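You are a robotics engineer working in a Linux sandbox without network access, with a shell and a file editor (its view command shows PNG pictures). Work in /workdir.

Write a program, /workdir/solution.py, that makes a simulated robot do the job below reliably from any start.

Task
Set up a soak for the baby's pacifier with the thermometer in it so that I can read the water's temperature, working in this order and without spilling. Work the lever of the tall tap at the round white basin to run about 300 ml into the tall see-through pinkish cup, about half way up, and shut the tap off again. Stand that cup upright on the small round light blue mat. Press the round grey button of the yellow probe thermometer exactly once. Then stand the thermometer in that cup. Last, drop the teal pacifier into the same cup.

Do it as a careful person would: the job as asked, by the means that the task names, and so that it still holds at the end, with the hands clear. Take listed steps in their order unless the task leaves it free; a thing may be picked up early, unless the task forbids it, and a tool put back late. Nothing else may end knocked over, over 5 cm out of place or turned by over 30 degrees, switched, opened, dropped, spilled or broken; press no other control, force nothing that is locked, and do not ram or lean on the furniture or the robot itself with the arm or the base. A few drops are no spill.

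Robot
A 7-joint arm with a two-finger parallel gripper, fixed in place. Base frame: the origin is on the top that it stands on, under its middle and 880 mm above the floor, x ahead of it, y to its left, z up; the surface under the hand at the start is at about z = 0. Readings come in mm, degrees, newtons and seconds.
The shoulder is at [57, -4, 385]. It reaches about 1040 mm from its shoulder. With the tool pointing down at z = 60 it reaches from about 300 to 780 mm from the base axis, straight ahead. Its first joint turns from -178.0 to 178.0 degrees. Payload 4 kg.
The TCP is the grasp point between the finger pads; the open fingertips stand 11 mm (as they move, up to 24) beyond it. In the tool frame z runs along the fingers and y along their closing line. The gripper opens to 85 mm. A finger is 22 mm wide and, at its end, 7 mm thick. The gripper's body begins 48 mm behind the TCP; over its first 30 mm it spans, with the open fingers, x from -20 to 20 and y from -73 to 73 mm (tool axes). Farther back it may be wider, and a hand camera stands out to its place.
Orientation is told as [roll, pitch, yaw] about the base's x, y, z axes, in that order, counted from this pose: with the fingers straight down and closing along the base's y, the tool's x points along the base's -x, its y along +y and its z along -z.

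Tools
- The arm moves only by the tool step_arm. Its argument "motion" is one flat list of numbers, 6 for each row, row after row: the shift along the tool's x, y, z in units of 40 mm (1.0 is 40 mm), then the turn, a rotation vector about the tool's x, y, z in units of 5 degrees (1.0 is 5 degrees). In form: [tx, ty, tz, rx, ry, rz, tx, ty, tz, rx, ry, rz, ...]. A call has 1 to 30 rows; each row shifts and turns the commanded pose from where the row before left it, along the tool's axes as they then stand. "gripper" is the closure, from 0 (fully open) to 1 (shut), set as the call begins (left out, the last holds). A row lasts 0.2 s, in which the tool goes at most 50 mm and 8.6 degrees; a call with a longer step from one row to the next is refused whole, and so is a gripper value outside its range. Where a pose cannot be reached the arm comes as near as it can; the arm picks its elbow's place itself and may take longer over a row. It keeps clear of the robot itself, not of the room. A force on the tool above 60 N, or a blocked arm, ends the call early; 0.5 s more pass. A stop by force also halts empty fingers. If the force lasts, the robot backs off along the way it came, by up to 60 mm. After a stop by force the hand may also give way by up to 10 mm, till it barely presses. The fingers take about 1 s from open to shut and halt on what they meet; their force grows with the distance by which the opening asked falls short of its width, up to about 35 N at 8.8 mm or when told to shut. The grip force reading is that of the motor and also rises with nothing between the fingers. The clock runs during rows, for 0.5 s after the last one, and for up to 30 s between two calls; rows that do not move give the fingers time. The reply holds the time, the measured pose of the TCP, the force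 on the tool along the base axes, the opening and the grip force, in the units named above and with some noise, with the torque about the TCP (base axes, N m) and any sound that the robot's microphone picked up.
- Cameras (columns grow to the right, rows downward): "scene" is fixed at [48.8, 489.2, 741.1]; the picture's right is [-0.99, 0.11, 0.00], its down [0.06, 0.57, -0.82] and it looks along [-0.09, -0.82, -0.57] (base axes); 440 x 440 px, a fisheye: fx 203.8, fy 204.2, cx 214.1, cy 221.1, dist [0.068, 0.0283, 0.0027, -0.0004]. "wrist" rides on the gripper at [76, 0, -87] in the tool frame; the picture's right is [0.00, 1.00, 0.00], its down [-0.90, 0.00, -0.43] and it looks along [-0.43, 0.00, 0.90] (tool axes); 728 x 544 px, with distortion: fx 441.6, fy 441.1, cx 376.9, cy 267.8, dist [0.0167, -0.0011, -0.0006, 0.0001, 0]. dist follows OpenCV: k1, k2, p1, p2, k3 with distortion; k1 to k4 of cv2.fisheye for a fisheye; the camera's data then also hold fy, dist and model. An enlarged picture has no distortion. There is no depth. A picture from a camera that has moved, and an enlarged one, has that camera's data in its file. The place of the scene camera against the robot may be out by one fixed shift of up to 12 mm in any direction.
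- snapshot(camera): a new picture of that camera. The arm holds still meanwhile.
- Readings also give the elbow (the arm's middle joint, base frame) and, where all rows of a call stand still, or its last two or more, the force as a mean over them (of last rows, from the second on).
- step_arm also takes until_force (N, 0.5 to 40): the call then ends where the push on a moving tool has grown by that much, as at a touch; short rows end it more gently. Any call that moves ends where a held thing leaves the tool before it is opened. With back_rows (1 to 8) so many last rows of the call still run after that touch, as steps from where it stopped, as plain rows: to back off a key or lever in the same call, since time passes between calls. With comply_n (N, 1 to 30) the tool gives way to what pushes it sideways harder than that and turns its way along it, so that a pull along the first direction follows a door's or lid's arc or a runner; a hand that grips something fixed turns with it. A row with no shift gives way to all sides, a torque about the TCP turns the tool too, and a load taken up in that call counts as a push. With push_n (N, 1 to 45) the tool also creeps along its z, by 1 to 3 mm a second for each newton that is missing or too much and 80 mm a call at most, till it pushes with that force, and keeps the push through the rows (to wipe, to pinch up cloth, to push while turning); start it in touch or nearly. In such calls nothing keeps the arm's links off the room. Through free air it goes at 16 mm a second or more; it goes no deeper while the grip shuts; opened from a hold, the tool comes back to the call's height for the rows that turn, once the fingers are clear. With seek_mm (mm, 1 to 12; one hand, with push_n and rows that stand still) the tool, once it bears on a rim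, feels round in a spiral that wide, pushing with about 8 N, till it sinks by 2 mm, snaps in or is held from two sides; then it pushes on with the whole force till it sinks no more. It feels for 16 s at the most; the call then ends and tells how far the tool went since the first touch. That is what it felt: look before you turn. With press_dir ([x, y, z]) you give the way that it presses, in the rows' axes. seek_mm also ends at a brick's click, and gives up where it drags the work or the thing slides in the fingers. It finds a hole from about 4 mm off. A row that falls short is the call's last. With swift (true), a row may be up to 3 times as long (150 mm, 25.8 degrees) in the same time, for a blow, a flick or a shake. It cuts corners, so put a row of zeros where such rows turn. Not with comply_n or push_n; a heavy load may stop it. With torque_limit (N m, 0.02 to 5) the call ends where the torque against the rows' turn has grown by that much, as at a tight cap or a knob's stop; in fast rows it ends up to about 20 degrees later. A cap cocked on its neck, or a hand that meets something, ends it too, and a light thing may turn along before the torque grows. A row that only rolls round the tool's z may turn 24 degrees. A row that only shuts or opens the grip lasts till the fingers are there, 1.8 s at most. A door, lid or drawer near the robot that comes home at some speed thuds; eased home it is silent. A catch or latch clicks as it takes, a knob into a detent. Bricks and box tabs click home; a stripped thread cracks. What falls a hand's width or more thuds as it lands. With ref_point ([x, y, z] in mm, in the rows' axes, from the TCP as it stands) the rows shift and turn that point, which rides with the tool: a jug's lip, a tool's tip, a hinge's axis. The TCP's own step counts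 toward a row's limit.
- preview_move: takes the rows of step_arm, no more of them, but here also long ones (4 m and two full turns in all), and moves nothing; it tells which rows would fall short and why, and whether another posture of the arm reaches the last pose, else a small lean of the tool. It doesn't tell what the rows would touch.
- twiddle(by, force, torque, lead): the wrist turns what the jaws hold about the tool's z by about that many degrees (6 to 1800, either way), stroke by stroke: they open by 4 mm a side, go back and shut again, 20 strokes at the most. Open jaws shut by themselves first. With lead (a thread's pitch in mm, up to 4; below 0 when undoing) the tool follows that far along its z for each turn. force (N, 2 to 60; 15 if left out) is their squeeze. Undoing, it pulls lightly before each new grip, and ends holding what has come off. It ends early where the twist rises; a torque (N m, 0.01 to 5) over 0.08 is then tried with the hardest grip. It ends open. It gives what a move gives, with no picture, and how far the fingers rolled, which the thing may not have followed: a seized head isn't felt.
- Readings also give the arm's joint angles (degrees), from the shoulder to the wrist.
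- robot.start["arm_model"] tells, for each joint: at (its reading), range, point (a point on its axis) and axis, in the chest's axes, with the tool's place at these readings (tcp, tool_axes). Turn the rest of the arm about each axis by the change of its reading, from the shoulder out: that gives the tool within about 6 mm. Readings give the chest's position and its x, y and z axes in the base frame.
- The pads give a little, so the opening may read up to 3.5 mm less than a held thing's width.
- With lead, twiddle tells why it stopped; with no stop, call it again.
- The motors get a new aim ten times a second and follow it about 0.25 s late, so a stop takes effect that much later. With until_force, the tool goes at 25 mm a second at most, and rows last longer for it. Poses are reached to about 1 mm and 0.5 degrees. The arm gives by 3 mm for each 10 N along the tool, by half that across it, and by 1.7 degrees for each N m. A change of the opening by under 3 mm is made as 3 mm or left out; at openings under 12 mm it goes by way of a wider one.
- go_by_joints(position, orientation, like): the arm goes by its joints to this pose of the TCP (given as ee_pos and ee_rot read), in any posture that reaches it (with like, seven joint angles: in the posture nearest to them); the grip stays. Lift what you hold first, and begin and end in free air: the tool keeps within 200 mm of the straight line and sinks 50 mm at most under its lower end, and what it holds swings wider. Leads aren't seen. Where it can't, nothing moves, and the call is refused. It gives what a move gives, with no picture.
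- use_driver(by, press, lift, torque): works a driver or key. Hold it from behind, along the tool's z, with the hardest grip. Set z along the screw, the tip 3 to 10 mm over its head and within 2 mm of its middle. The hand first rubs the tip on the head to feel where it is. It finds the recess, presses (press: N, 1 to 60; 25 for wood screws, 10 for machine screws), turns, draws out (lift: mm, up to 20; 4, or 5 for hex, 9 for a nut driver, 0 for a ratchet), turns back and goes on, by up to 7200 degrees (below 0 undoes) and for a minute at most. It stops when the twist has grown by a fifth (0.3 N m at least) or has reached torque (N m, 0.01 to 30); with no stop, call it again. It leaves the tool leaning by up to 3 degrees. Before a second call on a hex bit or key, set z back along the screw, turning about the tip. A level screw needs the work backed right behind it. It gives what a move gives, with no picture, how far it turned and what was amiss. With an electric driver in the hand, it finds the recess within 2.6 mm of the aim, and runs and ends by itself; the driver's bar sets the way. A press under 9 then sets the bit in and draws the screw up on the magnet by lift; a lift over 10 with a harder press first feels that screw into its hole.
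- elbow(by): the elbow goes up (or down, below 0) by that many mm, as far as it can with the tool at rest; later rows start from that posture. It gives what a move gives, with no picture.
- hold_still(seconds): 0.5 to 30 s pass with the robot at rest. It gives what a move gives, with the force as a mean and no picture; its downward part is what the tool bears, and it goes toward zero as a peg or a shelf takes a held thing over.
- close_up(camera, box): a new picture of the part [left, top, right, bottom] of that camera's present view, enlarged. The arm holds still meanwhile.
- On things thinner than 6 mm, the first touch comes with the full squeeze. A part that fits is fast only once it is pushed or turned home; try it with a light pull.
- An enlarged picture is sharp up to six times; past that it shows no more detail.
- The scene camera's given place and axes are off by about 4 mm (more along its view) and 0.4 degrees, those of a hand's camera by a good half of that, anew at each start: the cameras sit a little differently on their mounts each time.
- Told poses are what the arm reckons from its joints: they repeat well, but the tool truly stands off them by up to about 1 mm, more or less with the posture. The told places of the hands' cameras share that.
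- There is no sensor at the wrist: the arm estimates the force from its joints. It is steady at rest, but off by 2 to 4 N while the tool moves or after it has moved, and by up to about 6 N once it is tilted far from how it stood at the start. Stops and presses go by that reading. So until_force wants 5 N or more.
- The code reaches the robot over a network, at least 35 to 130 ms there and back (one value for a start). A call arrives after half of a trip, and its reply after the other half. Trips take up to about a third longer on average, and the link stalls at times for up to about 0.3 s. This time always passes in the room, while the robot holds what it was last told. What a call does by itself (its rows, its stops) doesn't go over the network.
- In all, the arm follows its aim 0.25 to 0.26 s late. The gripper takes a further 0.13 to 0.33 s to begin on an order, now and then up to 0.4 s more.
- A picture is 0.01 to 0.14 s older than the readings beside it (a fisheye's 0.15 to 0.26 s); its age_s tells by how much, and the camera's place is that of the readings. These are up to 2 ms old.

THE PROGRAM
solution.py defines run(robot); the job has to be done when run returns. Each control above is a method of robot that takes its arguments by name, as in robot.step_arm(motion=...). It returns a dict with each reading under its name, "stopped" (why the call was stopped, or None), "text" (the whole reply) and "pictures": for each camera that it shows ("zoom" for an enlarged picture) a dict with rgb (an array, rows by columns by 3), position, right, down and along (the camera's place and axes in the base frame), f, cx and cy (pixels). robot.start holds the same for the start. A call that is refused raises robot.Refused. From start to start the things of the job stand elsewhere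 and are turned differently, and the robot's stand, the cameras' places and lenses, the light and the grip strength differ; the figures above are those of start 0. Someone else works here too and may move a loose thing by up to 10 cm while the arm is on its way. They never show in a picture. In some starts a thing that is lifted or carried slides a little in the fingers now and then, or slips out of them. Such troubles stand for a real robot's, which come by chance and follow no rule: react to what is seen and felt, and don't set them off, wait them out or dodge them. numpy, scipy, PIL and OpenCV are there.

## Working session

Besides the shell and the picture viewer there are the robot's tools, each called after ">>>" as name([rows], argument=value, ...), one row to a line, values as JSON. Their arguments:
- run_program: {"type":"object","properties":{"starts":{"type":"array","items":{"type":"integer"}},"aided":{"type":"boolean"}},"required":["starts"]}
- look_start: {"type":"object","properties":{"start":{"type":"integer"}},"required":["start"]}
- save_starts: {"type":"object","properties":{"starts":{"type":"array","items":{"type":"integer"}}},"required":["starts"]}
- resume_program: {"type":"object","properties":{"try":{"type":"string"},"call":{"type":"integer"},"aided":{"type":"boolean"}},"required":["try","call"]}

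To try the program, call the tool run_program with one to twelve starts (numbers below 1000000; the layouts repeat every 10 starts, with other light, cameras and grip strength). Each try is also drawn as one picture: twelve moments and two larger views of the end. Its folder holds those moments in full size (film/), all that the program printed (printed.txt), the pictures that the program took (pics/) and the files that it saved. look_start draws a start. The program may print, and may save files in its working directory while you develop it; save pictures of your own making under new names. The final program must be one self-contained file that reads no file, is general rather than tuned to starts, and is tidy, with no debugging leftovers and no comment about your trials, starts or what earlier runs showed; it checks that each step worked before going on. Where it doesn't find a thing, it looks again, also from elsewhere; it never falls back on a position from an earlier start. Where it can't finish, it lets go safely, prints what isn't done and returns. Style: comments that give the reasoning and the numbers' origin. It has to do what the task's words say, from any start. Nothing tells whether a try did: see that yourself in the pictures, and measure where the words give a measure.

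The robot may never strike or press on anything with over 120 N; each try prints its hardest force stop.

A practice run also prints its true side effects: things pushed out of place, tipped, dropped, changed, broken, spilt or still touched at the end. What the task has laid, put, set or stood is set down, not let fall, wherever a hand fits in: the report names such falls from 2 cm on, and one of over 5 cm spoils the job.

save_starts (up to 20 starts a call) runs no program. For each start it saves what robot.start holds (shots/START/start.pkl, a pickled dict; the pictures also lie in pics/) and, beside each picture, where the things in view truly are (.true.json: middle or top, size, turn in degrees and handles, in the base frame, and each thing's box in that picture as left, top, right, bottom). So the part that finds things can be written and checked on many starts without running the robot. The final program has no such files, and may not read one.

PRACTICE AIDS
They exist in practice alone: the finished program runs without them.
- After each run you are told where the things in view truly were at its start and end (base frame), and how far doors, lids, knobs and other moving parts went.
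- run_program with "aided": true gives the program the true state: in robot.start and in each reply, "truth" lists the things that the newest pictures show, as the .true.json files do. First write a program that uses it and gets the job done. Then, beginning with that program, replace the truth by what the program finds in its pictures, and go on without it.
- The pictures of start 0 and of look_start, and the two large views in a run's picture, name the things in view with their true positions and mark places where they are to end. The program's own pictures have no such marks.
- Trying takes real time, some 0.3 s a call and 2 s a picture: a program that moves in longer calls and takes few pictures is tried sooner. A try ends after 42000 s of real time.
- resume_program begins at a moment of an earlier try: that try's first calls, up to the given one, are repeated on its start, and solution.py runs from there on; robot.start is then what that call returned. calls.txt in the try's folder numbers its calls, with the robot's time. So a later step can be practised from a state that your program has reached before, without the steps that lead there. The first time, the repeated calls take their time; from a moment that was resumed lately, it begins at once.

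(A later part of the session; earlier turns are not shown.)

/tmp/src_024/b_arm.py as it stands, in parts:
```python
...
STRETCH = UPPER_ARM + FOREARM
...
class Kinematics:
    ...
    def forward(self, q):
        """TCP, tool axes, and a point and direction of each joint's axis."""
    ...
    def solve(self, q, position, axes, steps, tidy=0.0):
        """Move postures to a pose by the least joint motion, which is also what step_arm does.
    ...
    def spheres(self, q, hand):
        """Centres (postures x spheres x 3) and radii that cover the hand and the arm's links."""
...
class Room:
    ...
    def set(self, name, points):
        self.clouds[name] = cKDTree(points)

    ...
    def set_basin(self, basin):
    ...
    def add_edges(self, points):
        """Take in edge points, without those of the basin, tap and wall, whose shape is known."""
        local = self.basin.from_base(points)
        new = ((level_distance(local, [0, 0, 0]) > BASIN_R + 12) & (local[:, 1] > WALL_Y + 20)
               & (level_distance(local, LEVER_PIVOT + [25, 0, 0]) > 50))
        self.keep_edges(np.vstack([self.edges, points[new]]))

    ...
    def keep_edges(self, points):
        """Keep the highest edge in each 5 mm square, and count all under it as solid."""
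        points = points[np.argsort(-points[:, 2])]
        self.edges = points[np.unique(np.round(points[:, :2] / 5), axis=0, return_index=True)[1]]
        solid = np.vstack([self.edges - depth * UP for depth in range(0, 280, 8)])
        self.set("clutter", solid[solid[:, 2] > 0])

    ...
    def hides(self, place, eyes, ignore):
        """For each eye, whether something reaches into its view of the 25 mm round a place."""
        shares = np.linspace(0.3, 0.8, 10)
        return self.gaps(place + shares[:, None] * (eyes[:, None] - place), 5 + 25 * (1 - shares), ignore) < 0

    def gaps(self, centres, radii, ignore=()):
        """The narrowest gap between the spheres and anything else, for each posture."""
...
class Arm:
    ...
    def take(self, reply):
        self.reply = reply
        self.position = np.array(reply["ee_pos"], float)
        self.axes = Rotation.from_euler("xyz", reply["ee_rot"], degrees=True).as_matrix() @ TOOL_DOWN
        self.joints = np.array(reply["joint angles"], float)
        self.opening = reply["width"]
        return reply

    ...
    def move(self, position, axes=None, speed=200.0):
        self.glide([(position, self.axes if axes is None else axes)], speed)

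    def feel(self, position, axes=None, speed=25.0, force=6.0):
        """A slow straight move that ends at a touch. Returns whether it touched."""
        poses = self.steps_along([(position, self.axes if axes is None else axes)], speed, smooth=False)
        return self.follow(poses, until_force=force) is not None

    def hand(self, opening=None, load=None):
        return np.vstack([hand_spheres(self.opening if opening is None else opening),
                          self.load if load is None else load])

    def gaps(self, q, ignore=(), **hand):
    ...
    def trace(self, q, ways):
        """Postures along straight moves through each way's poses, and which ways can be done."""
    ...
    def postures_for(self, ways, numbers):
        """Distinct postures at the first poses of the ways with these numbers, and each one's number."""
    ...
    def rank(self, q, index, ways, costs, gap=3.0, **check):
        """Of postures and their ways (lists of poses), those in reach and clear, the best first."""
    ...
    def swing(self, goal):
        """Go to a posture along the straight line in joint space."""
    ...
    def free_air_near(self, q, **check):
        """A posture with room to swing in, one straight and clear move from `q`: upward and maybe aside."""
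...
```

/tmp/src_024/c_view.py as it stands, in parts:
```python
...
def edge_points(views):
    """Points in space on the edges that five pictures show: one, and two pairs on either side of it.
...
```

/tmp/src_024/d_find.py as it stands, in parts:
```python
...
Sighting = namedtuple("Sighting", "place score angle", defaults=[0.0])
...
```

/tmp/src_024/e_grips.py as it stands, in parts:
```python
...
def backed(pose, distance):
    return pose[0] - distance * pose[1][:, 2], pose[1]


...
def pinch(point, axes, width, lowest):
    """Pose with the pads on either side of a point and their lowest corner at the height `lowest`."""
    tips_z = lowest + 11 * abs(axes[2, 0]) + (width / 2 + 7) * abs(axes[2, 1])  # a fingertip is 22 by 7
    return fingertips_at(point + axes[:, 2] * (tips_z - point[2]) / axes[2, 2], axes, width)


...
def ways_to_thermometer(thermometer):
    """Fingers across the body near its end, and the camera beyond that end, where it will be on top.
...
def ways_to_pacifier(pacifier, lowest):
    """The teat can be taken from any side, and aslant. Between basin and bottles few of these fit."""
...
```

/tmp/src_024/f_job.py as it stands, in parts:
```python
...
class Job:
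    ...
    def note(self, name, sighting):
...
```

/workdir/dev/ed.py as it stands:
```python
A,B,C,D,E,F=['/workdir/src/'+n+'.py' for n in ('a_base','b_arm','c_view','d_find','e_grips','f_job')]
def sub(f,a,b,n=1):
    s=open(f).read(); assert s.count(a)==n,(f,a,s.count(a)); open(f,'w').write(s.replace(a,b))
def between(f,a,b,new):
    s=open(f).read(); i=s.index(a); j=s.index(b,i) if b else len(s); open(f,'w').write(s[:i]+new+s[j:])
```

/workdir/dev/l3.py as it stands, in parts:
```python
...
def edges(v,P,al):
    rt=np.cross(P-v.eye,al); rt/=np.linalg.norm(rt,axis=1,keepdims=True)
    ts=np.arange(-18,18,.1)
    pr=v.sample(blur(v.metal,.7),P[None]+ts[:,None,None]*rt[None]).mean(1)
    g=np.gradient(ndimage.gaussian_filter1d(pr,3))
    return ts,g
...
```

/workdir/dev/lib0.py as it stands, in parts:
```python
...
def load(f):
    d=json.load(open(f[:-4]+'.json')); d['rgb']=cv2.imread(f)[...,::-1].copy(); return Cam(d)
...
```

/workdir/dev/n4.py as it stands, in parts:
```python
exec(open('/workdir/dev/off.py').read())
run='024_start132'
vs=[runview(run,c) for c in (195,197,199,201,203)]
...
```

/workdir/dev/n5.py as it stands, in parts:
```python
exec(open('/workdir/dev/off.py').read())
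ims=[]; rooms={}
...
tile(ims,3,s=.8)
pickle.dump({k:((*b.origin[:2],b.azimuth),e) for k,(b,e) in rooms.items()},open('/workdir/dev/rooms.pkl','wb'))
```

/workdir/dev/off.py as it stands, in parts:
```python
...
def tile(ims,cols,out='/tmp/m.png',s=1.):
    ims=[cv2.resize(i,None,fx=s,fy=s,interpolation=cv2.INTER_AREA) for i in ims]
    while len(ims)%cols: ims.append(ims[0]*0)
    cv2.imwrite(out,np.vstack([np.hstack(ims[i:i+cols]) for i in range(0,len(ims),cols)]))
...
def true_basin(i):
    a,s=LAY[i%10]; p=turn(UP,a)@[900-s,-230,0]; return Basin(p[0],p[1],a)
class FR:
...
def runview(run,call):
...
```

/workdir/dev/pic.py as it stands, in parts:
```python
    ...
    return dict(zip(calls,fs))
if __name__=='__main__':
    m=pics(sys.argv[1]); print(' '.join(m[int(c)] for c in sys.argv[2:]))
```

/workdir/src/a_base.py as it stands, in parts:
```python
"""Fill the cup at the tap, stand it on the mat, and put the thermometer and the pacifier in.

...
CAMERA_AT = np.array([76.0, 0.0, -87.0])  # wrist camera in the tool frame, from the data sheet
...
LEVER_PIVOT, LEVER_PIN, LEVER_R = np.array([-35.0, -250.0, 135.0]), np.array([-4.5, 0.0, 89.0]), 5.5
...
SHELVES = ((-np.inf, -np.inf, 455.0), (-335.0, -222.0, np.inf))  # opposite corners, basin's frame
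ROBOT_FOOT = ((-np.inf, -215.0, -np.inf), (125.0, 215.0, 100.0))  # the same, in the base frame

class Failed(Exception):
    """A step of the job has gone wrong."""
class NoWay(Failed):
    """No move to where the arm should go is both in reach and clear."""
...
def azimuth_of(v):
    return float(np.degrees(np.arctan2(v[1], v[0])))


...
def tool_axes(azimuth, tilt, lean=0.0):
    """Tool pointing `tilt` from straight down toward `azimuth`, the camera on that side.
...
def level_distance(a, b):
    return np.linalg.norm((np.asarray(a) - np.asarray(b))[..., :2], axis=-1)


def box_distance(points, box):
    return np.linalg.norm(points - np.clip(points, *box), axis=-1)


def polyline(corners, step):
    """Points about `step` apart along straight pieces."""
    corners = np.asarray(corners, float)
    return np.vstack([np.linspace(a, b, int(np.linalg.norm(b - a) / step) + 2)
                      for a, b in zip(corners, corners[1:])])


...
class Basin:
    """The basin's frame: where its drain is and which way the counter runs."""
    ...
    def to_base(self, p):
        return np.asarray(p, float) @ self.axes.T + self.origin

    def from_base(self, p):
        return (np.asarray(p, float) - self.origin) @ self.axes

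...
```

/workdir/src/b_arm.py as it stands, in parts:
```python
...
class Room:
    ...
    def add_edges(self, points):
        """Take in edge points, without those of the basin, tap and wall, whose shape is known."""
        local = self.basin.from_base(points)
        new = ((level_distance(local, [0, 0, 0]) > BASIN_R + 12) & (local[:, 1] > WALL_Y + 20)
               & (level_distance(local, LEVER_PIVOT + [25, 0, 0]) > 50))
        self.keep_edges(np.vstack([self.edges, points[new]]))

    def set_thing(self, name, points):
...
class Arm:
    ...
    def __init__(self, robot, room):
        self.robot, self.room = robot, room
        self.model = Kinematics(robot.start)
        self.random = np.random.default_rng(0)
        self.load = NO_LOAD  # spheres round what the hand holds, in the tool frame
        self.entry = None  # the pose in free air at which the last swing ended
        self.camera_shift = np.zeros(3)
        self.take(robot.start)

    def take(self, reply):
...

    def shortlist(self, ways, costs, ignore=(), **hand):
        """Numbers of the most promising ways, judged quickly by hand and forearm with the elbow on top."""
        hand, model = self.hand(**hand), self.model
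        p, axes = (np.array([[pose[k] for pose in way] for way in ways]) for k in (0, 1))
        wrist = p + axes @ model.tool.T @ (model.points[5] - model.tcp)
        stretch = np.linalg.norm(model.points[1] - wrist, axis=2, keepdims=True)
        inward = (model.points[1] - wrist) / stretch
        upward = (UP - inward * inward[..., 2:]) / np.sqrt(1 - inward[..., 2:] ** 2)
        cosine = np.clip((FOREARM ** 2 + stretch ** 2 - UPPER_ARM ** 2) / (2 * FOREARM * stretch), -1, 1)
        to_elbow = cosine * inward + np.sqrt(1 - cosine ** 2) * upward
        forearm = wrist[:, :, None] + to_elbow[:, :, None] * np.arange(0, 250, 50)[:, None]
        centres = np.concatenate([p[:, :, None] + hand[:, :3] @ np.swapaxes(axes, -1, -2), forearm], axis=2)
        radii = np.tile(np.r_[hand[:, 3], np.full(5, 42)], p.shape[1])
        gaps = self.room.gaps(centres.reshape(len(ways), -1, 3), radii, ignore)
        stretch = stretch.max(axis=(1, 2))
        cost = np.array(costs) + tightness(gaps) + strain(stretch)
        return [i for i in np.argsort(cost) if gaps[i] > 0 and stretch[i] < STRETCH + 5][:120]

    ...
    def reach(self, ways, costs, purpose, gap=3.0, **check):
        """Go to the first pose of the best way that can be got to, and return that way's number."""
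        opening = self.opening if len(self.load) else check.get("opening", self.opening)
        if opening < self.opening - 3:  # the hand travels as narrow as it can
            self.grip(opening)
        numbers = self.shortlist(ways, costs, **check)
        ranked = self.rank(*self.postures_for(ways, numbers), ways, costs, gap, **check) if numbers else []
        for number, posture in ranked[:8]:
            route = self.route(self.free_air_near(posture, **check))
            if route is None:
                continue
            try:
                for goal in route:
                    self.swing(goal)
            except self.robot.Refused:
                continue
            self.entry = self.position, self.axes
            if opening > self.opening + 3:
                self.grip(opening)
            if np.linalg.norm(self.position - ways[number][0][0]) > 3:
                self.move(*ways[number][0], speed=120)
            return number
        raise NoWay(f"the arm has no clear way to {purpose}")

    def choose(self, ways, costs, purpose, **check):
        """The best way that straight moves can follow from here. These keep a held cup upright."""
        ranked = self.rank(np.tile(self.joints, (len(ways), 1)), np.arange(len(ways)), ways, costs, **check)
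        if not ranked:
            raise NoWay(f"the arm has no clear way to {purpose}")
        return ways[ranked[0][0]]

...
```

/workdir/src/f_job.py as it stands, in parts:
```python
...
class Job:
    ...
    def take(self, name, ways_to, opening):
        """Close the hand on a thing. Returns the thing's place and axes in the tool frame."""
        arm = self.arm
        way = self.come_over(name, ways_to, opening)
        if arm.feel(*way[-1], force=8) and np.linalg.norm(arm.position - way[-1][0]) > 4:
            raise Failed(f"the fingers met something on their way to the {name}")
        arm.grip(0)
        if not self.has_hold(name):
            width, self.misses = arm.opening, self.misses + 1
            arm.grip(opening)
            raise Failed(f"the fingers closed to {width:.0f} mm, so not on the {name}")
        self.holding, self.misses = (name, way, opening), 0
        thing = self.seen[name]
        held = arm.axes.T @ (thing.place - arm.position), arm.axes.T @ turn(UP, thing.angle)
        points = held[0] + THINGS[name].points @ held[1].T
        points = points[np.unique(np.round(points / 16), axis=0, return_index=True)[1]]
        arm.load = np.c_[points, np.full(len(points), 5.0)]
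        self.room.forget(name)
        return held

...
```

View /tmp/m1.png

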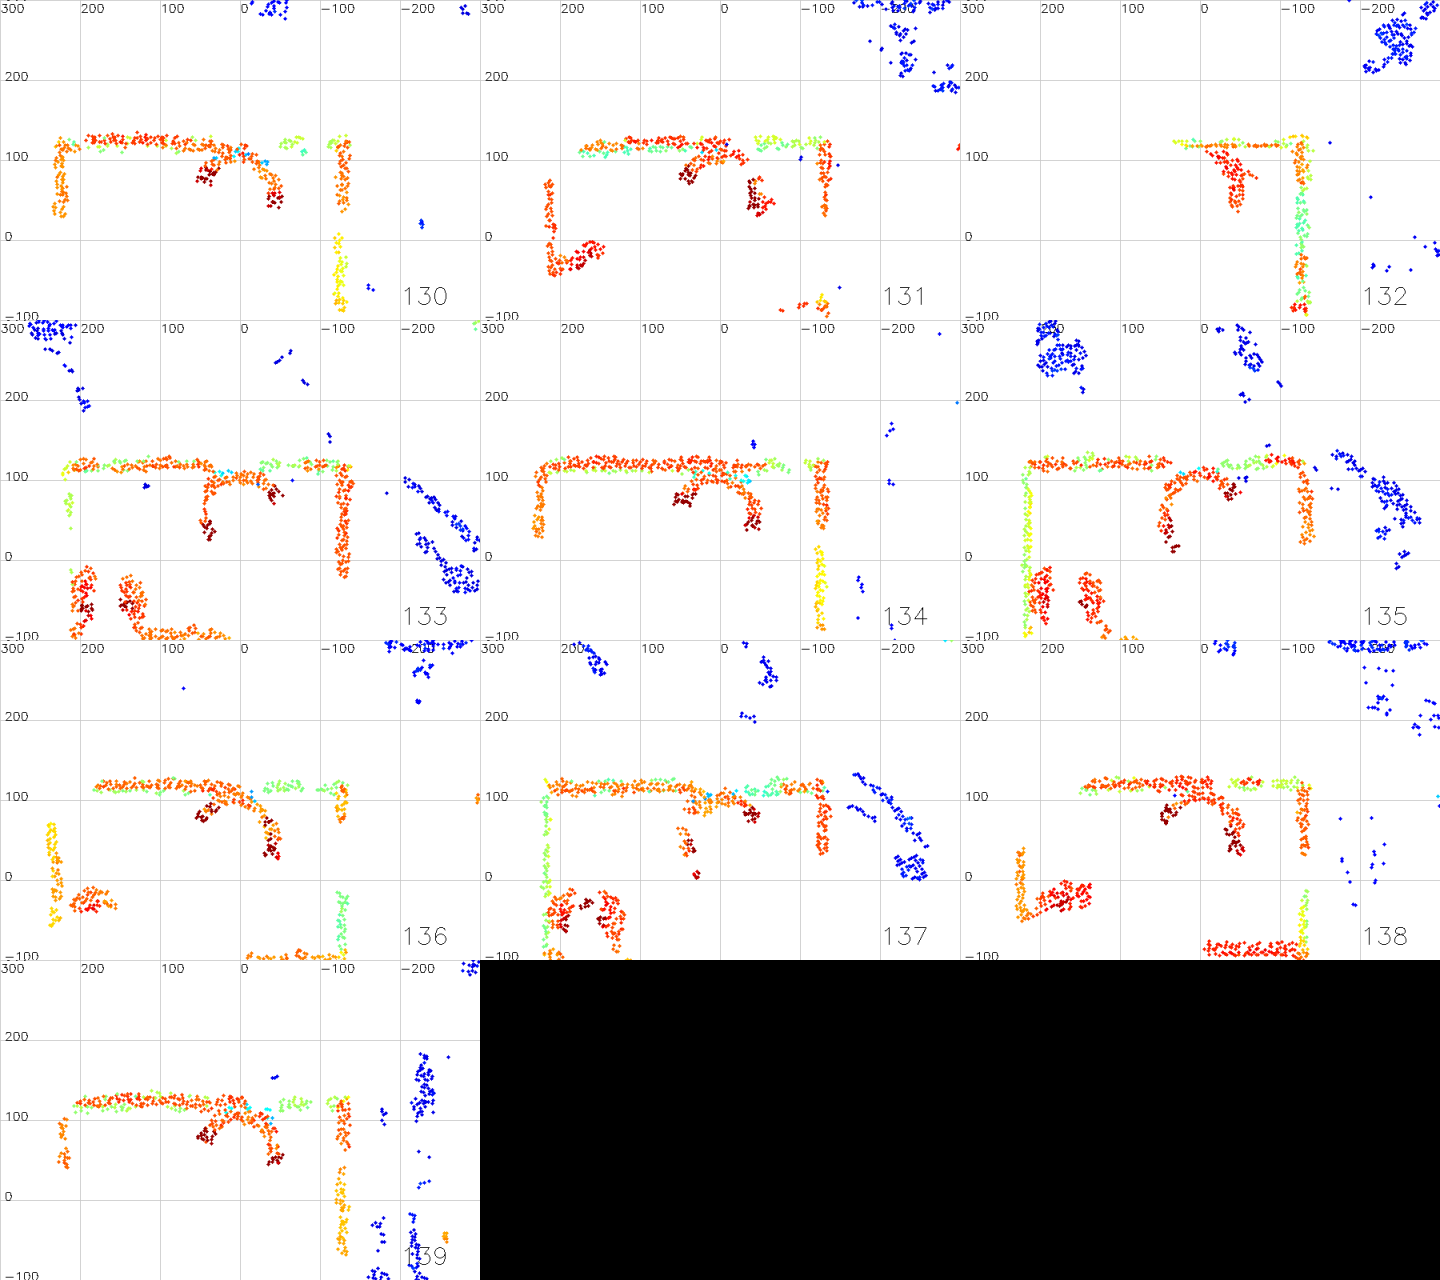

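View /tmp/m2.png

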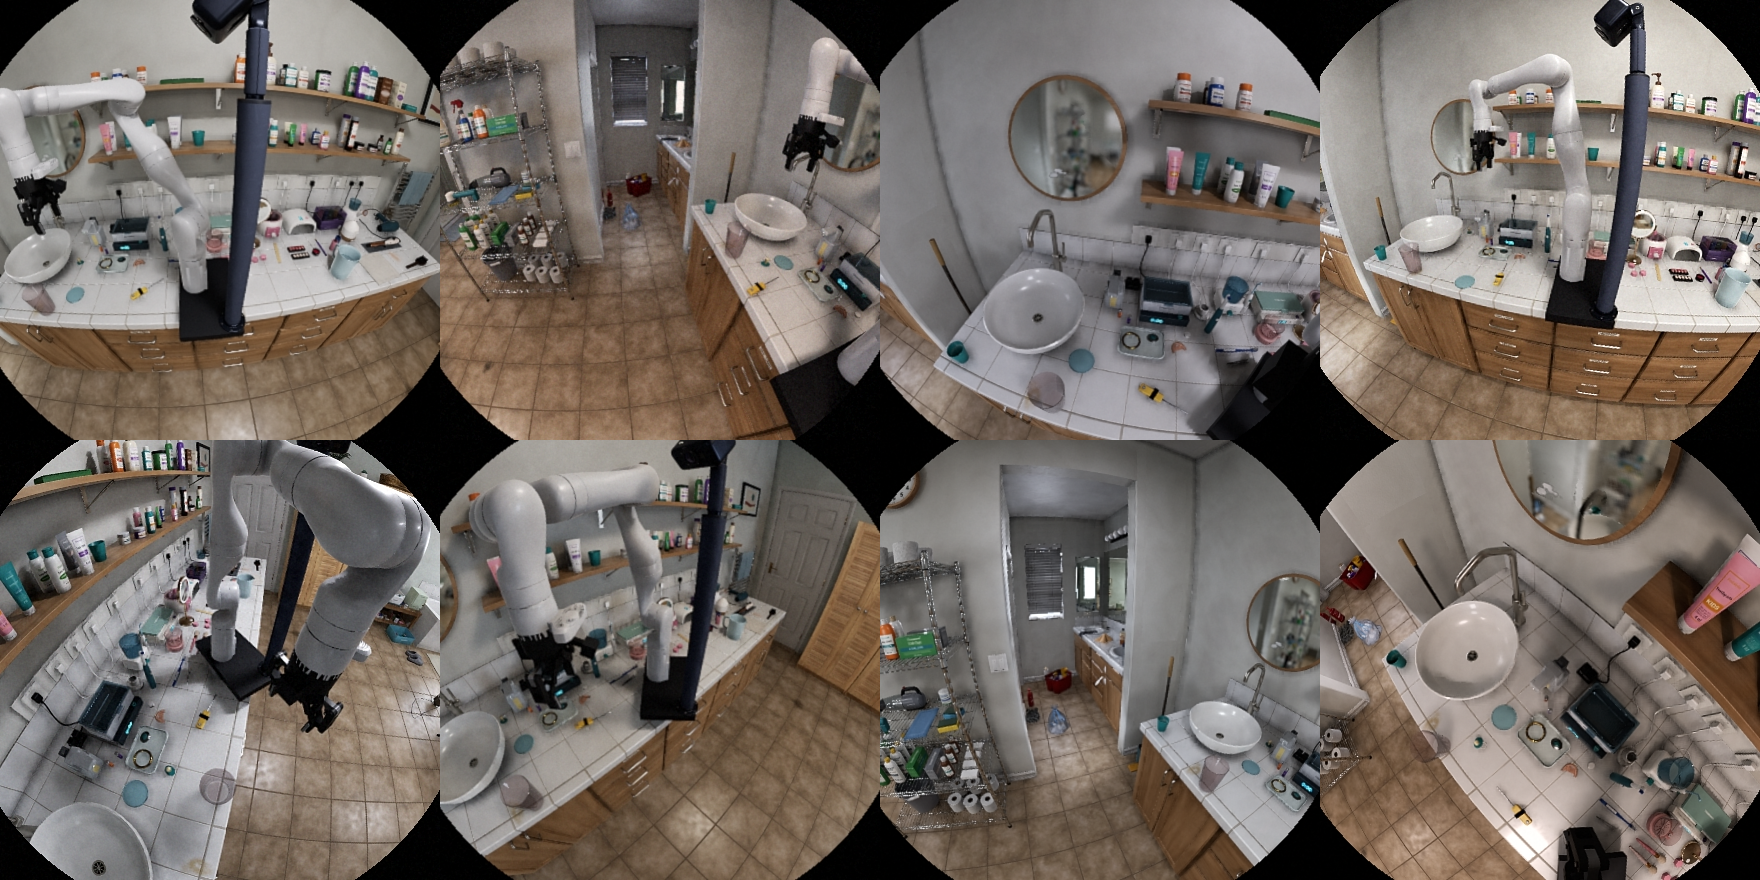

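```bash
cd /workdir; cat > /tmp/e.py <<'EOF'
exec(open('/workdir/dev/ed.py').read())
sub(A,"ROBOT_FOOT = ((-np.inf, -215.0, -np.inf), (125.0, 215.0, 100.0))","ROBOT_FOOT = ((-np.inf, -130.0, -np.inf), (120.0, 215.0, 100.0))")
sub(B,'''        """Take in edge points, without those of the basin, tap and wall, whose shape is known."""''','''        """Take in edge points, without those of basin, tap, wall and robot, whose shape is known."""''')
sub(B,'''               & (level_distance(local, LEVER_PIVOT + [25, 0, 0]) > 50))
''','''               & (level_distance(local, LEVER_PIVOT + [25, 0, 0]) > 50)
               & (box_distance(points * [1, 1, 0], ROBOT_FOOT) > 15))
''')
sub(B,'''        self.camera_shift = np.zeros(3)
        self.take(robot.start)
''','''        self.goal = None  # the last pose of the way that was chosen last
        self.failed_goals = []
        self.camera_shift = np.zeros(3)
        self.take(robot.start)
''')
sub(B,'''    def shortlist(self,''','''    def doubt(self, ways):
        """The cost of ending like a way that has failed: within 60 mm and 45 degrees of it."""
        places, turns = np.array([way[-1][0] for way in ways]), Rotation.from_matrix([way[-1][1] for way in ways])
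        cost = np.zeros(len(ways))
        for place, axes in self.failed_goals:
            angles = np.degrees((turns * Rotation.from_matrix(axes).inv()).magnitude())
            cost += np.maximum(45 - angles, 0) * (np.linalg.norm(places - place, axis=1) < 60)
        return cost

    def shortlist(self,''')
sub(B,'''        numbers = self.shortlist(ways, costs, **check)
''','''        costs = costs + self.doubt(ways)
        numbers = self.shortlist(ways, costs, **check)
''')
sub(B,'''            try:
                for goal in route:
                    self.swing(goal)
''','''            self.goal = ways[number][-1]
            try:
                for goal in route:
                    self.swing(goal)
''')
sub(B,'''            if np.linalg.norm(self.position - ways[number][0][0]) > 3:
                self.move(*ways[number][0], speed=120)
''','''            if np.linalg.norm(self.position - ways[number][0][0]) > 3 and self.feel(*ways[number][0], force=10):
                self.move(*self.entry)
                raise Failed(f"the hand met something on its way to {purpose}")
''')
sub(B,'''        ranked = self.rank(np.tile(self.joints, (len(ways), 1)), np.arange(len(ways)), ways, costs, **check)
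        if not ranked:
            raise NoWay(f"the arm has no clear way to {purpose}")
''','''        postures = np.tile(self.joints, (len(ways), 1))
        ranked = self.rank(postures, np.arange(len(ways)), ways, costs + self.doubt(ways), **check)
        if not ranked:
            raise NoWay(f"the arm has no clear way to {purpose}")
        self.goal = ways[ranked[0][0]][-1]
''')
sub(F,'''        arm = self.arm
        if self.holding:
            name = self.holding[0]
''','''        arm = self.arm
        arm.failed_goals += [arm.goal] if arm.goal else []
        if self.holding:
            name = self.holding[0]
''')
EOF
python /tmp/e.py; cat > dev/n6.py <<'EOF'
exec(open('/workdir/dev/off.py').read())
RO=pickle.load(open('/workdir/dev/rooms.pkl','rb'))
def mkjob(lay,extra=None):
    job=Job(FR(lay)); room=job.room; b,e=RO[lay]; room.set_basin(Basin(*b)); room.add_edges(e); room.floor=0
    if extra is not None: room.add_edges(extra)
    job.arm.joints=np.array([7,27,1,118,0,-4,-1.]); return job
def truegap(arm,P,b,**h):
    C,r=arm.model.spheres(P,arm.hand(**h)); L=b.from_base(C)
    return min((box_distance(L,((-322.5,-208,0),(-247.5,-133,110)))-r).min(),(box_distance(L,((-312,-208,0),(-258,-70,170)))-r).min())
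def closescan(run,calls):
    f=f'/workdir/dev/cs_{run}_{calls[0]}.npy'
    if not os.path.exists(f):
        vs=[runview(run,c) for c in calls]; np.save(f,edge_points([vs[i] for i in (0,1,3,2,4)]))
    return np.load(f)
opts=list(itertools.product(range(-180, 180, 10), range(-20, 46, 5), (0, 10, -10, 20, -20)))
def report(job,lay,name,ways,costs,opening,labels,n=8):
    arm,room=job.arm,job.room; ck=dict(opening=opening,ignore=(name,'counter')); b=true_basin(lay)
    eyes=np.array([p+ax@CAMERA_AT for (p,ax),_ in ways]); costs=costs+10*room.hides(job.seen[name].place,eyes,ck['ignore'])
    sl=arm.shortlist(ways,costs,**ck)
    R=arm.rank(*arm.postures_for(ways,sl),ways,costs,**ck) if sl else []
    print(name,lay,len(sl),'ranked',len({k for k,_ in R})); seen=set()
    for k,q in R:
        if k in seen: continue
        seen.add(k); P,_=arm.trace(q[None],[ways[k]]); fa=arm.free_air_near(q,**ck); P2,_=arm.trace(fa[None],[ways[k]])
        print('  ',k,labels[k],'c%.1f g%.0f true%.0f entry-true%.0f'%(costs[k],arm.gaps(P[0],**ck).min(),truegap(arm,P[0],b,opening=opening),truegap(arm,P2[0],b,opening=opening)),P[0,-1].round())
        if len(seen)>=n: break
if __name__=='__main__':
    job=mkjob(7,closescan('024_start137',(212,214,216,218,220)))
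    job.note('cup',Sighting(np.array([598,340,4.]),1,0)); pa=job.note('pacifier',Sighting(np.array([768,247.3,26]),1,20))
    arm=job.arm; q=np.array([[18,64,-7,42,8,63,55.]]); p,ax=arm.model.forward(q)[:2]; q,_=arm.model.solve(q,np.array([760.5,245.4,95.1]),ax[0],30)
    C,r=arm.model.spheres(q,arm.hand(opening=32)); L=true_basin(7).from_base(C[0]); g=np.minimum(box_distance(L,((-322.5,-208,0),(-247.5,-133,110))),box_distance(L,((-312,-208,0),(-258,-70,170))))-r
    print('at the stop',g.min(),arm.hand(opening=32)[g.argmin()],arm.gaps(q,opening=32,ignore=('counter','pacifier')))
    report(job,7,'pacifier',*ways_to_pacifier(pa,13),32,opts)
    job=mkjob(3); pa=job.note('pacifier',Sighting(np.array([767.5,72.1,26]),1,82)); report(job,3,'pacifier',*ways_to_pacifier(pa,13),32,opts)
    job=mkjob(6); job.note('cup',Sighting(np.array([503,-70,4.]),1,0)); job.room.set('thermometer',polyline([(520,-85,100),(545,-108,168)],5)); pa=job.note('pacifier',Sighting(np.array([617.1,-85.5,26]),1,0)); report(job,6,'pacifier',*ways_to_pacifier(pa,13),32,opts)
    job=mkjob(2,closescan('024_start132',(195,197,199,201,203))); th=job.note('thermometer',Sighting(np.array([195.7,-213.2,7]),1,311.8)); report(job,2,'thermometer',*ways_to_thermometer(th),52,(15, 22, 8, 0, 30, -8, -15, -22))
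EOF
time python dev/n6.py
```

```text
at the stop 1.068280342479646 [-44. -11. -93.  14.] [6.9]
pacifier 7 16 ranked 4
   1772 (70, 0, -10) c14.9 g6 true5 entry-true5 [20. 78. -5. 36. 10. 57. 63.]
   1702 (60, 0, -10) c14.5 g4 true5 entry-true5 [21. 79. -3. 34. 10. 59. 52.]
   1635 (50, 5, 0) c13.3 g7 true5 entry-true5 [17. 89. -3.  9. -1. 79. 51.]
   1780 (70, 10, 0) c15.4 g5 true4 entry-true4 [15. 89. -5.  9. -5. 79. 74.]
pacifier 3 100 ranked 30
   795 (-70, 5, 0) c4.2 g6 true-5 entry-true-5 [ 10.  79.   7.  34.  -3.  66. -72.]
   162 (-160, 0, -10) c8.7 g16 true2 entry-true2 [   2.   89.    0.    9.   -9.   86. -155.]
   790 (-70, 0, 0) c2.9 g10 true-3 entry-true-7 [ 13.  82.  34.  30. 145. -73. 119.]
   925 (-50, -5, 0) c3.3 g9 true5 entry-true5 [  4.  87.   1.  13.  -4.  83. -48.]
   1417 (20, -5, -10) c4.1 g7 true-5 entry-true-5 [11. 84.  2. 21.  9. 77. 12.]
   1000 (-40, 0, 0) c1.7 g9 true-4 entry-true-4 [ 13.  82.  32.  30. 147. -73. 149.]
   1487 (30, -5, -10) c4.5 g5 true-14 entry-true-14 [11. 81.  1. 29. 10. 71. 21.]
   1206 (-10, -5, 10) c3.7 g10 true19 entry-true19 [ 1. 89. -2. 10. -8. 85. -4.]
pacifier 6 101 ranked 59
   1007 (-40, 5, -10) c14.9 g13 true182 entry-true182 [  3.  63.  11.  77.   1.  45. -45.]
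   1082 (-30, 10, -10) c15.8 g12 true181 entry-true181 [  7.  60.  14.  85.   3.  34. -40.]
   937 (-50, 5, -10) c15.3 g12 true186 entry-true186 [  3.  64.  12.  74.  -1.  48. -54.]
   1077 (-30, 5, -10) c14.5 g11 true179 entry-true179 [  3.  62.  11.  79.   2.  41. -37.]
   1012 (-40, 10, -10) c16.2 g12 true186 entry-true186 [  7.  61.  15.  82.   2.  38. -49.]
   1005 (-40, 5, 0) c12.9 g10 true163 entry-true163 [ -2.  59.   8.  86.  -7.  32. -35.]
   2181 (130, -10, 10) c9.9 g11 true192 entry-true192 [ -6.  63. -10.  78.  32.  48. 101.]
   2251 (140, -10, 10) c10.3 g12 true186 entry-true186 [ -7.  62. -11.  81.  36.  44. 107.]
thermometer 2 8 ranked 2
   6 -15 c45.0 g18 true380 entry-true380 [ -51.   54.    8.  140.  -66.    4. -105.]
   7 -22 c68.5 g26 true355 entry-true355 [ -38.   57.   23.  133.  -48.   23. -123.]
real	0m31.870s
user	0m35.640s
sys	0m1.701s
```

```bash
cd /workdir; grep -h "reach the pacifier" runs/*start{17,117,127,107,7}/log.txt runs/*start{3,13,103,113,123,133}/log.txt 2>/dev/null | cut -c1-120; cat > dev/n7.py <<'EOF'
__name__='x'; exec(open('/workdir/dev/n6.py').read())
def boxpts(lo,hi):
    g=np.stack(np.meshgrid(*[np.linspace(a,b,int((b-a)/4)+2) for a,b in zip(lo,hi)]),-1).reshape(-1,3); return g
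for lay,pl,cup in ((7,(768,247.3,26),(598,340,4.)),(3,(767.5,72.1,26),None)):
    b=true_basin(lay); job=mkjob(lay); room,arm=job.room,job.arm; room.set_basin(b)
    L=b.from_base(room.edges); room.keep_edges(room.edges[~((L[:,0]>-345)&(L[:,0]<-225)&(L[:,1]<-50)&(L[:,1]>-240))])
    room.set('disp',b.to_base(np.vstack([boxpts((-322.5,-208,0),(-247.5,-133,110)),boxpts((-312,-208,110),(-258,-70,170))])))
    if cup: job.note('cup',Sighting(np.array(cup),1,0)); room.set('thermometer',polyline([(615,350,100),(645,365,168)],5))
    print(lay,b.from_base(np.array(pl)))
    out=azimuth_of(pl); O=list(itertools.product(range(-180,180,5),range(-30,61,5),range(-30,31,5),(-6,0,6))); ways=[]
    for side,tilt,lean,dx in O:
        ax=tool_axes(out+side,tilt,lean); g=pinch(np.array(pl)+dx*ax[:,0],ax,12,13); ways.append([backed(g,42),g])
    ck=dict(opening=32,ignore=('pacifier','counter')); H=arm.hand(opening=32)
    p,axes=(np.array([w[1][k] for w in ways]) for k in (0,1))
    wrist=p+axes@arm.model.tool.T@(arm.model.points[5]-arm.model.tcp); st=np.linalg.norm(wrist-arm.model.points[1],axis=1)
    ok=np.where(st<STRETCH+3)[0]
    C=p[ok,None]+H[:,:3]@np.swapaxes(axes[ok],-1,-2); g=room.gaps(C,H[:,3],ck['ignore'])
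    top=ok[np.argsort(-g)[:400]]; q,idx=arm.postures_for(ways,list(top)); P,done=arm.trace(q,[ways[i] for i in idx]); P,idx=P[done],idx[done]
    G=arm.gaps(P.reshape(-1,7),**ck).reshape(len(idx),-1).min(1); seen=set()
    for i in np.argsort(-G):
        if O[idx[i]][:2] in seen: continue
        seen.add(O[idx[i]][:2]); C,r=arm.model.spheres(P[i],H)
        print('  ',O[idx[i]],'g%.0f'%G[i],P[i,-1].round(),{n:(round(float((t.query(C)[0]-r).min())),int((t.query(C)[0]-r).min(0).argmin())) for n,t in room.clouds.items() if n in('disp','basin','cup','clutter','tap')})
        if len(seen)>14: break
print(np.c_[np.arange(len(H)),H])
EOF
time python dev/n7.py
```

```text
[190  377.3] < reach the pacifier way 1707 of 2520 cost 5.8 gap [18.] cpu 2.7
[209  419.0] < reach the pacifier way 1707 of 2520 cost 5.8 gap [18.] cpu 3.1
[228  459.6] < reach the pacifier way 1707 of 2520 cost 5.8 gap [17.] cpu 2.7
[247  498.4] < reach the pacifier way 1707 of 2520 cost 5.8 gap [18.] cpu 2.2
[272  545.2] < reach the pacifier way 1707 of 2520 cost 5.8 gap [18.] cpu 3.5
[291  583.5] < reach the pacifier way 1707 of 2520 cost 5.8 gap [17.] cpu 3.7
[310  619.5] < reach the pacifier way 1707 of 2520 cost 5.8 gap [17.] cpu 1.9
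[329  657.5] < reach the pacifier way 1707 of 2520 cost 5.8 gap [17.] cpu 2.3
[354  704.3] < reach the pacifier way 1707 of 2520 cost 5.8 gap [18.] cpu 2.7
[373  743.8] < reach the pacifier way 1707 of 2520 cost 5.8 gap [18.] cpu 3.8
[392  783.0] < reach the pacifier way 1707 of 2520 cost 5.8 gap [17.] cpu 3.5
[411  823.8] < reach the pacifier way 1707 of 2520 cost 5.8 gap [18.] cpu 3.7
[436  871.8] < reach the pacifier way 1707 of 2520 cost 5.8 gap [18.] cpu 3.9
[455  912.6] < reach the pacifier way 1707 of 2520 cost 5.8 gap [18.] cpu 3.3
[474  954.2] < reach the pacifier way 1707 of 2520 cost 5.8 gap [18.] cpu 3.2
[493  998.1] < reach the pacifier way 1707 of 2520 cost 5.8 gap [18.] cpu 3.3
[518 1044.9] < reach the pacifier way 1707 of 2520 cost 5.8 gap [18.] cpu 2.1
[537 1084.0] < reach the pacifier way 1707 of 2520 cost 5.8 gap [18.] cpu 3.3
[556 1122.4] < reach the pacifier way 1707 of 2520 cost 5.8 gap [18.] cpu 2.2
[575 1162.7] < reach the pacifier way 1707 of 2520 cost 5.8 gap [17.] cpu 3.2
[600 1215.8] < reach the pacifier way 1707 of 2520 cost 5.8 gap [18.] cpu 3.7
[619 1257.8] < reach the pacifier way 1707 of 2520 cost 5.8 gap [17.] cpu 2.9
[638 1301.0] < reach the pacifier way 1707 of 2520 cost 5.8 gap [17.] cpu 3.3
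[657 1342.1] < reach the pacifier way 1707 of 2520 cost 5.8 gap [17.] cpu 3.2
[174  337.2] < reach the pacifier way 1212 of 2520 cost 2.4 gap [27.] cpu 2.0
[193  385.5] < reach the pacifier way 1212 of 2520 cost 2.4 gap [17.] cpu 2.7
[192  378.4] < reach the pacifier way 1212 of 2520 cost 2.4 gap [17.] cpu 3.0
[205  413.8] < reach the pacifier way 1212 of 2520 cost 2.4 gap [17.] cpu 2.1
7 [-182.1 -138.2   26. ]
   (50, 0, -15, 0) g1 [  17.   79.  -26.   40. -137.  -58. -154.] {'basin': (1, 26), 'tap': (136, 10), 'clutter': (1, 3), 'disp': (2, 24), 'cup': (47, 21)}
   (65, -5, -15, -6) g1 [23. 76. -2. 41. 17. 53. 49.] {'basin': (4, 26), 'tap': (140, 10), 'clutter': (1, 3), 'disp': (2, 24), 'cup': (52, 23)}
   (70, -5, -15, -6) g1 [  16.   78.  -27.   43. -135.  -56. -136.] {'basin': (6, 26), 'tap': (144, 10), 'clutter': (1, 3), 'disp': (1, 24), 'cup': (48, 23)}
   (60, -5, -15, -6) g1 [24. 77. -1. 39. 16. 56. 45.] {'basin': (2, 26), 'tap': (135, 10), 'clutter': (1, 3), 'disp': (4, 24), 'cup': (49, 21)}
   (75, -10, -15, -6) g0 [  18.   79.  -27.   40. -131.  -59. -134.] {'basin': (0, 26), 'tap': (142, 10), 'clutter': (2, 3), 'disp': (8, 21), 'cup': (39, 23)}
   (50, -5, -10, -6) g0 [  19.   88.  -33.   17. -135.  -76. -144.] {'basin': (0, 26), 'tap': (125, 10), 'clutter': (0, 3), 'disp': (13, 24), 'cup': (56, 21)}
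   (55, 0, -15, 0) g0 [  16.   78.  -26.   42. -137.  -56. -149.] {'basin': (3, 26), 'tap': (139, 10), 'clutter': (2, 3), 'disp': (0, 24), 'cup': (49, 21)}
   (55, -5, -15, -6) g0 [  18.   81.  -27.   35. -134.  -64. -149.] {'basin': (0, 26), 'tap': (132, 10), 'clutter': (1, 3), 'disp': (6, 24), 'cup': (47, 21)}
   (40, 0, -10, -6) g0 [22. 81. -0. 29.  9. 65. 32.] {'basin': (0, 21), 'tap': (134, 30), 'clutter': (0, 3), 'disp': (5, 24), 'cup': (56, 21)}
   (75, -5, -15, -6) g0 [  15.   77.  -27.   45. -135.  -54. -131.] {'basin': (5, 28), 'tap': (149, 10), 'clutter': (1, 3), 'disp': (0, 24), 'cup': (45, 23)}
   (70, 0, -10, -6) g0 [  13.   80.  -31.   37. -141.  -60. -127.] {'basin': (8, 28), 'tap': (145, 10), 'clutter': (0, 3), 'disp': (0, 24), 'cup': (67, 23)}
   (45, 0, -10, -6) g-0 [22. 80. -1. 31.  9. 63. 37.] {'basin': (6, 21), 'tap': (137, 10), 'clutter': (0, 3), 'disp': (3, 24), 'cup': (56, 21)}
   (60, 0, -10, -6) g-0 [20. 78. -3. 35. 10. 58. 52.] {'basin': (10, 26), 'tap': (141, 10), 'clutter': (0, 3), 'disp': (0, 24), 'cup': (63, 21)}
   (65, 0, -10, -6) g-0 [  13.   81.  -30.   36. -141.  -61. -132.] {'basin': (11, 28), 'tap': (143, 10), 'clutter': (0, 3), 'disp': (0, 24), 'cup': (66, 21)}
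   (75, 0, -10, -6) g-0 [  12.   80.  -31.   37. -141.  -59. -121.] {'basin': (6, 28), 'tap': (145, 8), 'clutter': (0, 3), 'disp': (1, 21), 'cup': (65, 23)}
3 [-256.3 -261.7   26. ]
   (-75, -10, 0, 0) g3 [  6.  87.  36.  17. 135. -84. 116.] {'basin': (133, 24), 'tap': (183, 21), 'clutter': (3, 3), 'disp': (13, 11)}
   (-90, 0, 0, 6) g3 [ 13.  82.  35.  30. 144. -73. 100.] {'basin': (120, 24), 'tap': (188, 21), 'clutter': (3, 13), 'disp': (7, 8)}
   (-85, 5, 0, 6) g2 [ 15.  82.  36.  31. 148. -72. 102.] {'basin': (110, 24), 'tap': (177, 21), 'clutter': (3, 13), 'disp': (2, 8)}
   (105, 5, 0, 0) g2 [ 11.  84.  42.  25. 132. -79. -63.] {'basin': (88, 28), 'tap': (173, 10), 'clutter': (3, 13), 'disp': (4, 28)}
   (100, 10, 0, -6) g1 [  7.  86.  40.  20. 129. -82. -67.] {'basin': (102, 28), 'tap': (182, 10), 'clutter': (3, 3), 'disp': (3, 28)}
   (100, 5, 0, 0) g1 [ 11.  84.  42.  27. 132. -78. -67.] {'basin': (85, 28), 'tap': (171, 10), 'clutter': (3, 3), 'disp': (7, 23)}
   (-75, -5, 0, 0) g0 [ 10.  84.  34.  25. 140. -78. 116.] {'basin': (123, 24), 'tap': (179, 21), 'clutter': (3, 3), 'disp': (5, 11)}
   (95, 15, 0, 0) g-0 [  -6.   88.  -41.   19. -153.  -79.  -83.] {'basin': (108, 28), 'tap': (187, 28), 'clutter': (3, 0), 'disp': (7, 28)}
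   (-80, -10, 0, 6) g-0 [  6.  86.  35.  20. 135. -82. 113.] {'basin': (139, 24), 'tap': (191, 21), 'clutter': (3, 13), 'disp': (18, 11)}
   (95, 5, 0, -6) g-1 [ 11.  84.  42.  28. 131. -77. -71.] {'basin': (90, 28), 'tap': (172, 10), 'clutter': (3, 0), 'disp': (9, 23)}
   (-15, -5, 5, -6) g-1 [  3.  86.  -1.  17.  -5.  81. -12.] {'basin': (111, 21), 'tap': (174, 23), 'clutter': (3, 3), 'disp': (6, 24)}
   (-80, -5, 0, 0) g-2 [ 10.  83.  34.  26. 140. -77. 112.] {'basin': (123, 24), 'tap': (182, 21), 'clutter': (3, 13), 'disp': (6, 11)}
   (90, 15, 0, -6) g-2 [  6.  84.  39.  26. 125. -80. -70.] {'basin': (113, 28), 'tap': (186, 28), 'clutter': (3, 0), 'disp': (11, 28)}
   (90, 5, 0, -6) g-2 [ 12.  83.  43.  30. 131. -76. -75.] {'basin': (89, 28), 'tap': (172, 10), 'clutter': (3, 0), 'disp': (8, 23)}
   (85, 10, 0, 6) g-2 [ 11.  82.  41.  32. 127. -76. -77.] {'basin': (89, 28), 'tap': (169, 28), 'clutter': (3, 0), 'disp': (5, 21)}
[[   0.    -5.    21.    16.9    7. ]
 [   1.    -5.    21.     4.9    7. ]
 [   2.    -5.    21.    -8.1    7. ]
 [   3.     5.    21.    16.9    7. ]
 [   4.     5.    21.     4.9    7. ]
 [   5.     5.    21.    -8.1    7. ]
 [   6.     0.    28.   -23.1   15. ]
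 [   7.     0.    36.9  -35.1   19. ]
 [   8.     0.    45.8  -66.    22. ]
 [   9.     0.    22.   -68.    22. ]
 [  10.    55.    28.  -160.    25. ]
 [  11.   -44.    11.   -93.    14. ]
 [  12.   -44.    11.  -112.    14. ]
 [  13.    -5.   -21.    16.9    7. ]
 [  14.    -5.   -21.     4.9    7. ]
 [  15.    -5.   -21.    -8.1    7. ]
 [  16.     5.   -21.    16.9    7. ]
 [  17.     5.   -21.     4.9    7. ]
 [  18.     5.   -21.    -8.1    7. ]
 [  19.     0.   -28.   -23.1   15. ]
 [  20.     0.   -36.9  -35.1   19. ]
 [  21.     0.   -45.8  -66.    22. ]
 [  22.     0.   -22.   -68.    22. ]
 [  23.    55.   -28.  -160.    25. ]
 [  24.   -44.   -11.   -93.    14. ]
 [  25.   -44.   -11.  -112.    14. ]
 [  26.     0.     0.  -105.    40. ]
 [  27.     0.     0.  -140.    44. ]
 [  28.    78.     0.   -98.    25. ]
 [  29.    50.     0.  -115.    15. ]
 [  30.    60.     0.  -160.    25. ]]
real	1m11.278s
user	1m8.234s
sys	0m0.790s
```

```bash
cd /workdir; sed -i "s|    print(lay,b.from_base(np.array(pl)))|    print(lay,b.from_base(np.array(pl))); job.note('pacifier',Sighting(np.array(pl),1,0))|; /^print(np.c_/d" dev/n7.py; time python dev/n7.py
```

```text
7 [-182.1 -138.2   26. ]
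   (70, 0, -5, -6) g9 [  15.   87.  -35.   20. -141.  -73. -119.] {'basin': (10, 28), 'tap': (138, 10), 'clutter': (114, 21), 'disp': (9, 24), 'cup': (78, 21)}
   (70, 5, -5, 6) g9 [  12.   85.  -36.   25. -145.  -68. -118.] {'basin': (10, 26), 'tap': (138, 8), 'clutter': (117, 21), 'disp': (9, 24), 'cup': (77, 21)}
   (75, 5, -5, 6) g9 [  12.   85.  -36.   24. -145.  -69. -113.] {'basin': (9, 8), 'tap': (137, 8), 'clutter': (115, 21), 'disp': (9, 21), 'cup': (81, 21)}
   (75, 0, -5, -6) g8 [  14.   87.  -36.   21. -141.  -72. -114.] {'basin': (9, 28), 'tap': (138, 8), 'clutter': (112, 21), 'disp': (8, 21), 'cup': (78, 23)}
   (65, 0, -5, -6) g8 [  15.   87.  -35.   20. -141.  -73. -124.] {'basin': (11, 26), 'tap': (137, 10), 'clutter': (117, 21), 'disp': (8, 24), 'cup': (75, 21)}
   (65, 5, -5, 6) g8 [  13.   85.  -35.   25. -145.  -68. -124.] {'basin': (10, 26), 'tap': (139, 8), 'clutter': (120, 21), 'disp': (8, 24), 'cup': (74, 21)}
   (70, 10, 0, 6) g7 [  17.   91.   41.    6.  129.  -82. -105.] {'basin': (17, 28), 'tap': (133, 8), 'clutter': (120, 21), 'disp': (7, 24), 'cup': (90, 21)}
   (45, 0, -5, -6) g7 [  17.   88.  -35.   16. -140.  -76. -144.] {'basin': (8, 21), 'tap': (135, 30), 'clutter': (119, 0), 'disp': (7, 24), 'cup': (67, 21)}
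   (60, 0, -5, -6) g7 [  15.   87.  -35.   19. -141.  -74. -129.] {'basin': (10, 26), 'tap': (137, 10), 'clutter': (119, 21), 'disp': (7, 24), 'cup': (72, 21)}
   (55, 5, 0, 0) g7 [  19.   91.   43.    5.  132.  -83. -123.] {'basin': (13, 28), 'tap': (134, 10), 'clutter': (122, 7), 'disp': (7, 24), 'cup': (81, 21)}
   (50, 0, -5, -6) g7 [  16.   88.  -35.   17. -140.  -75. -139.] {'basin': (9, 26), 'tap': (136, 30), 'clutter': (120, 0), 'disp': (7, 24), 'cup': (68, 21)}
   (60, 5, -5, 6) g7 [  13.   85.  -34.   26. -145.  -67. -129.] {'basin': (9, 26), 'tap': (140, 10), 'clutter': (123, 21), 'disp': (7, 24), 'cup': (71, 21)}
   (55, 0, -5, -6) g7 [  16.   87.  -35.   18. -141.  -74. -134.] {'basin': (9, 26), 'tap': (137, 10), 'clutter': (121, 0), 'disp': (7, 24), 'cup': (70, 21)}
   (75, -5, -10, -6) g7 [  15.   82.  -31.   33. -137.  -64. -124.] {'basin': (7, 26), 'tap': (138, 10), 'clutter': (109, 21), 'disp': (8, 21), 'cup': (58, 23)}
   (50, 5, -5, 6) g6 [  13.   84.  -33.   26. -145.  -67. -140.] {'basin': (7, 21), 'tap': (139, 30), 'clutter': (128, 7), 'disp': (6, 24), 'cup': (68, 21)}
3 [-256.3 -261.7   26. ]
   (80, 10, 5, -6) g9 [  -2.   90.  -42.   11. -148.  -85.  -99.] {'basin': (102, 28), 'tap': (166, 28), 'clutter': (37, 13), 'disp': (15, 21)}
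   (-175, 0, -15, -6) g-4 [  3.  88.  37.  15. 128. -85.  18.] {'basin': (125, 8), 'tap': (196, 8), 'clutter': (30, 20), 'disp': (17, 28)}
   (75, 15, 5, -6) g-6 [  5.  85.  40.  24. 124. -82. -87.] {'basin': (116, 28), 'tap': (172, 28), 'clutter': (38, 14), 'disp': (16, 21)}
   (80, 20, 0, 0) g-7 [  6.  82.  38.  36. 119. -75. -72.] {'basin': (119, 28), 'tap': (185, 28), 'clutter': (38, 20), 'disp': (15, 21)}
   (85, 20, 0, 6) g-7 [  6.  83.  38.  31. 120. -78. -71.] {'basin': (113, 28), 'tap': (183, 28), 'clutter': (41, 20), 'disp': (14, 28)}
   (80, 15, 5, 0) g-7 [  -5.   90.  -42.   13. -153.  -83.  -97.] {'basin': (109, 28), 'tap': (169, 28), 'clutter': (42, 14), 'disp': (16, 21)}
   (85, 15, 0, 0) g-7 [  8.  83.  40.  32. 124. -77. -73.] {'basin': (107, 28), 'tap': (180, 28), 'clutter': (40, 20), 'disp': (14, 21)}
   (-175, -5, -20, -6) g-11 [  4.  82.  34.  32. 124. -76.  29.] {'basin': (135, 8), 'tap': (206, 7), 'clutter': (23, 20), 'disp': (19, 8)}
   (0, 0, 10, 6) g-11 [ 1. 83. -2. 23. -8. 74.  7.] {'basin': (118, 21), 'tap': (176, 28), 'clutter': (31, 7), 'disp': (15, 21)}
   (-180, -5, -20, -6) g-12 [  5.  81.  33.  37. 123. -72.  27.] {'basin': (134, 8), 'tap': (205, 7), 'clutter': (20, 20), 'disp': (14, 28)}
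   (75, 20, 0, -6) g-12 [  7.  80.  38.  41. 118. -72. -74.] {'basin': (126, 28), 'tap': (188, 28), 'clutter': (36, 20), 'disp': (14, 21)}
   (75, 25, 0, 0) g-12 [  5.  80.  36.  41. 115. -73. -70.] {'basin': (132, 28), 'tap': (193, 28), 'clutter': (37, 20), 'disp': (14, 21)}
   (-170, -10, -20, -6) g-14 [  5.  79.  32.  41. 122. -70.  40.] {'basin': (137, 8), 'tap': (210, 0), 'clutter': (23, 20), 'disp': (15, 8)}
   (-165, -10, -20, -6) g-14 [  4.  81.  32.  36. 123. -73.  41.] {'basin': (138, 8), 'tap': (211, 0), 'clutter': (27, 20), 'disp': (14, 8)}
   (70, 20, 5, -6) g-15 [  5.  83.  38.  33. 119. -78. -84.] {'basin': (130, 28), 'tap': (181, 28), 'clutter': (38, 14), 'disp': (15, 21)}
real	1m10.438s
user	1m7.383s
sys	0m0.775s
```

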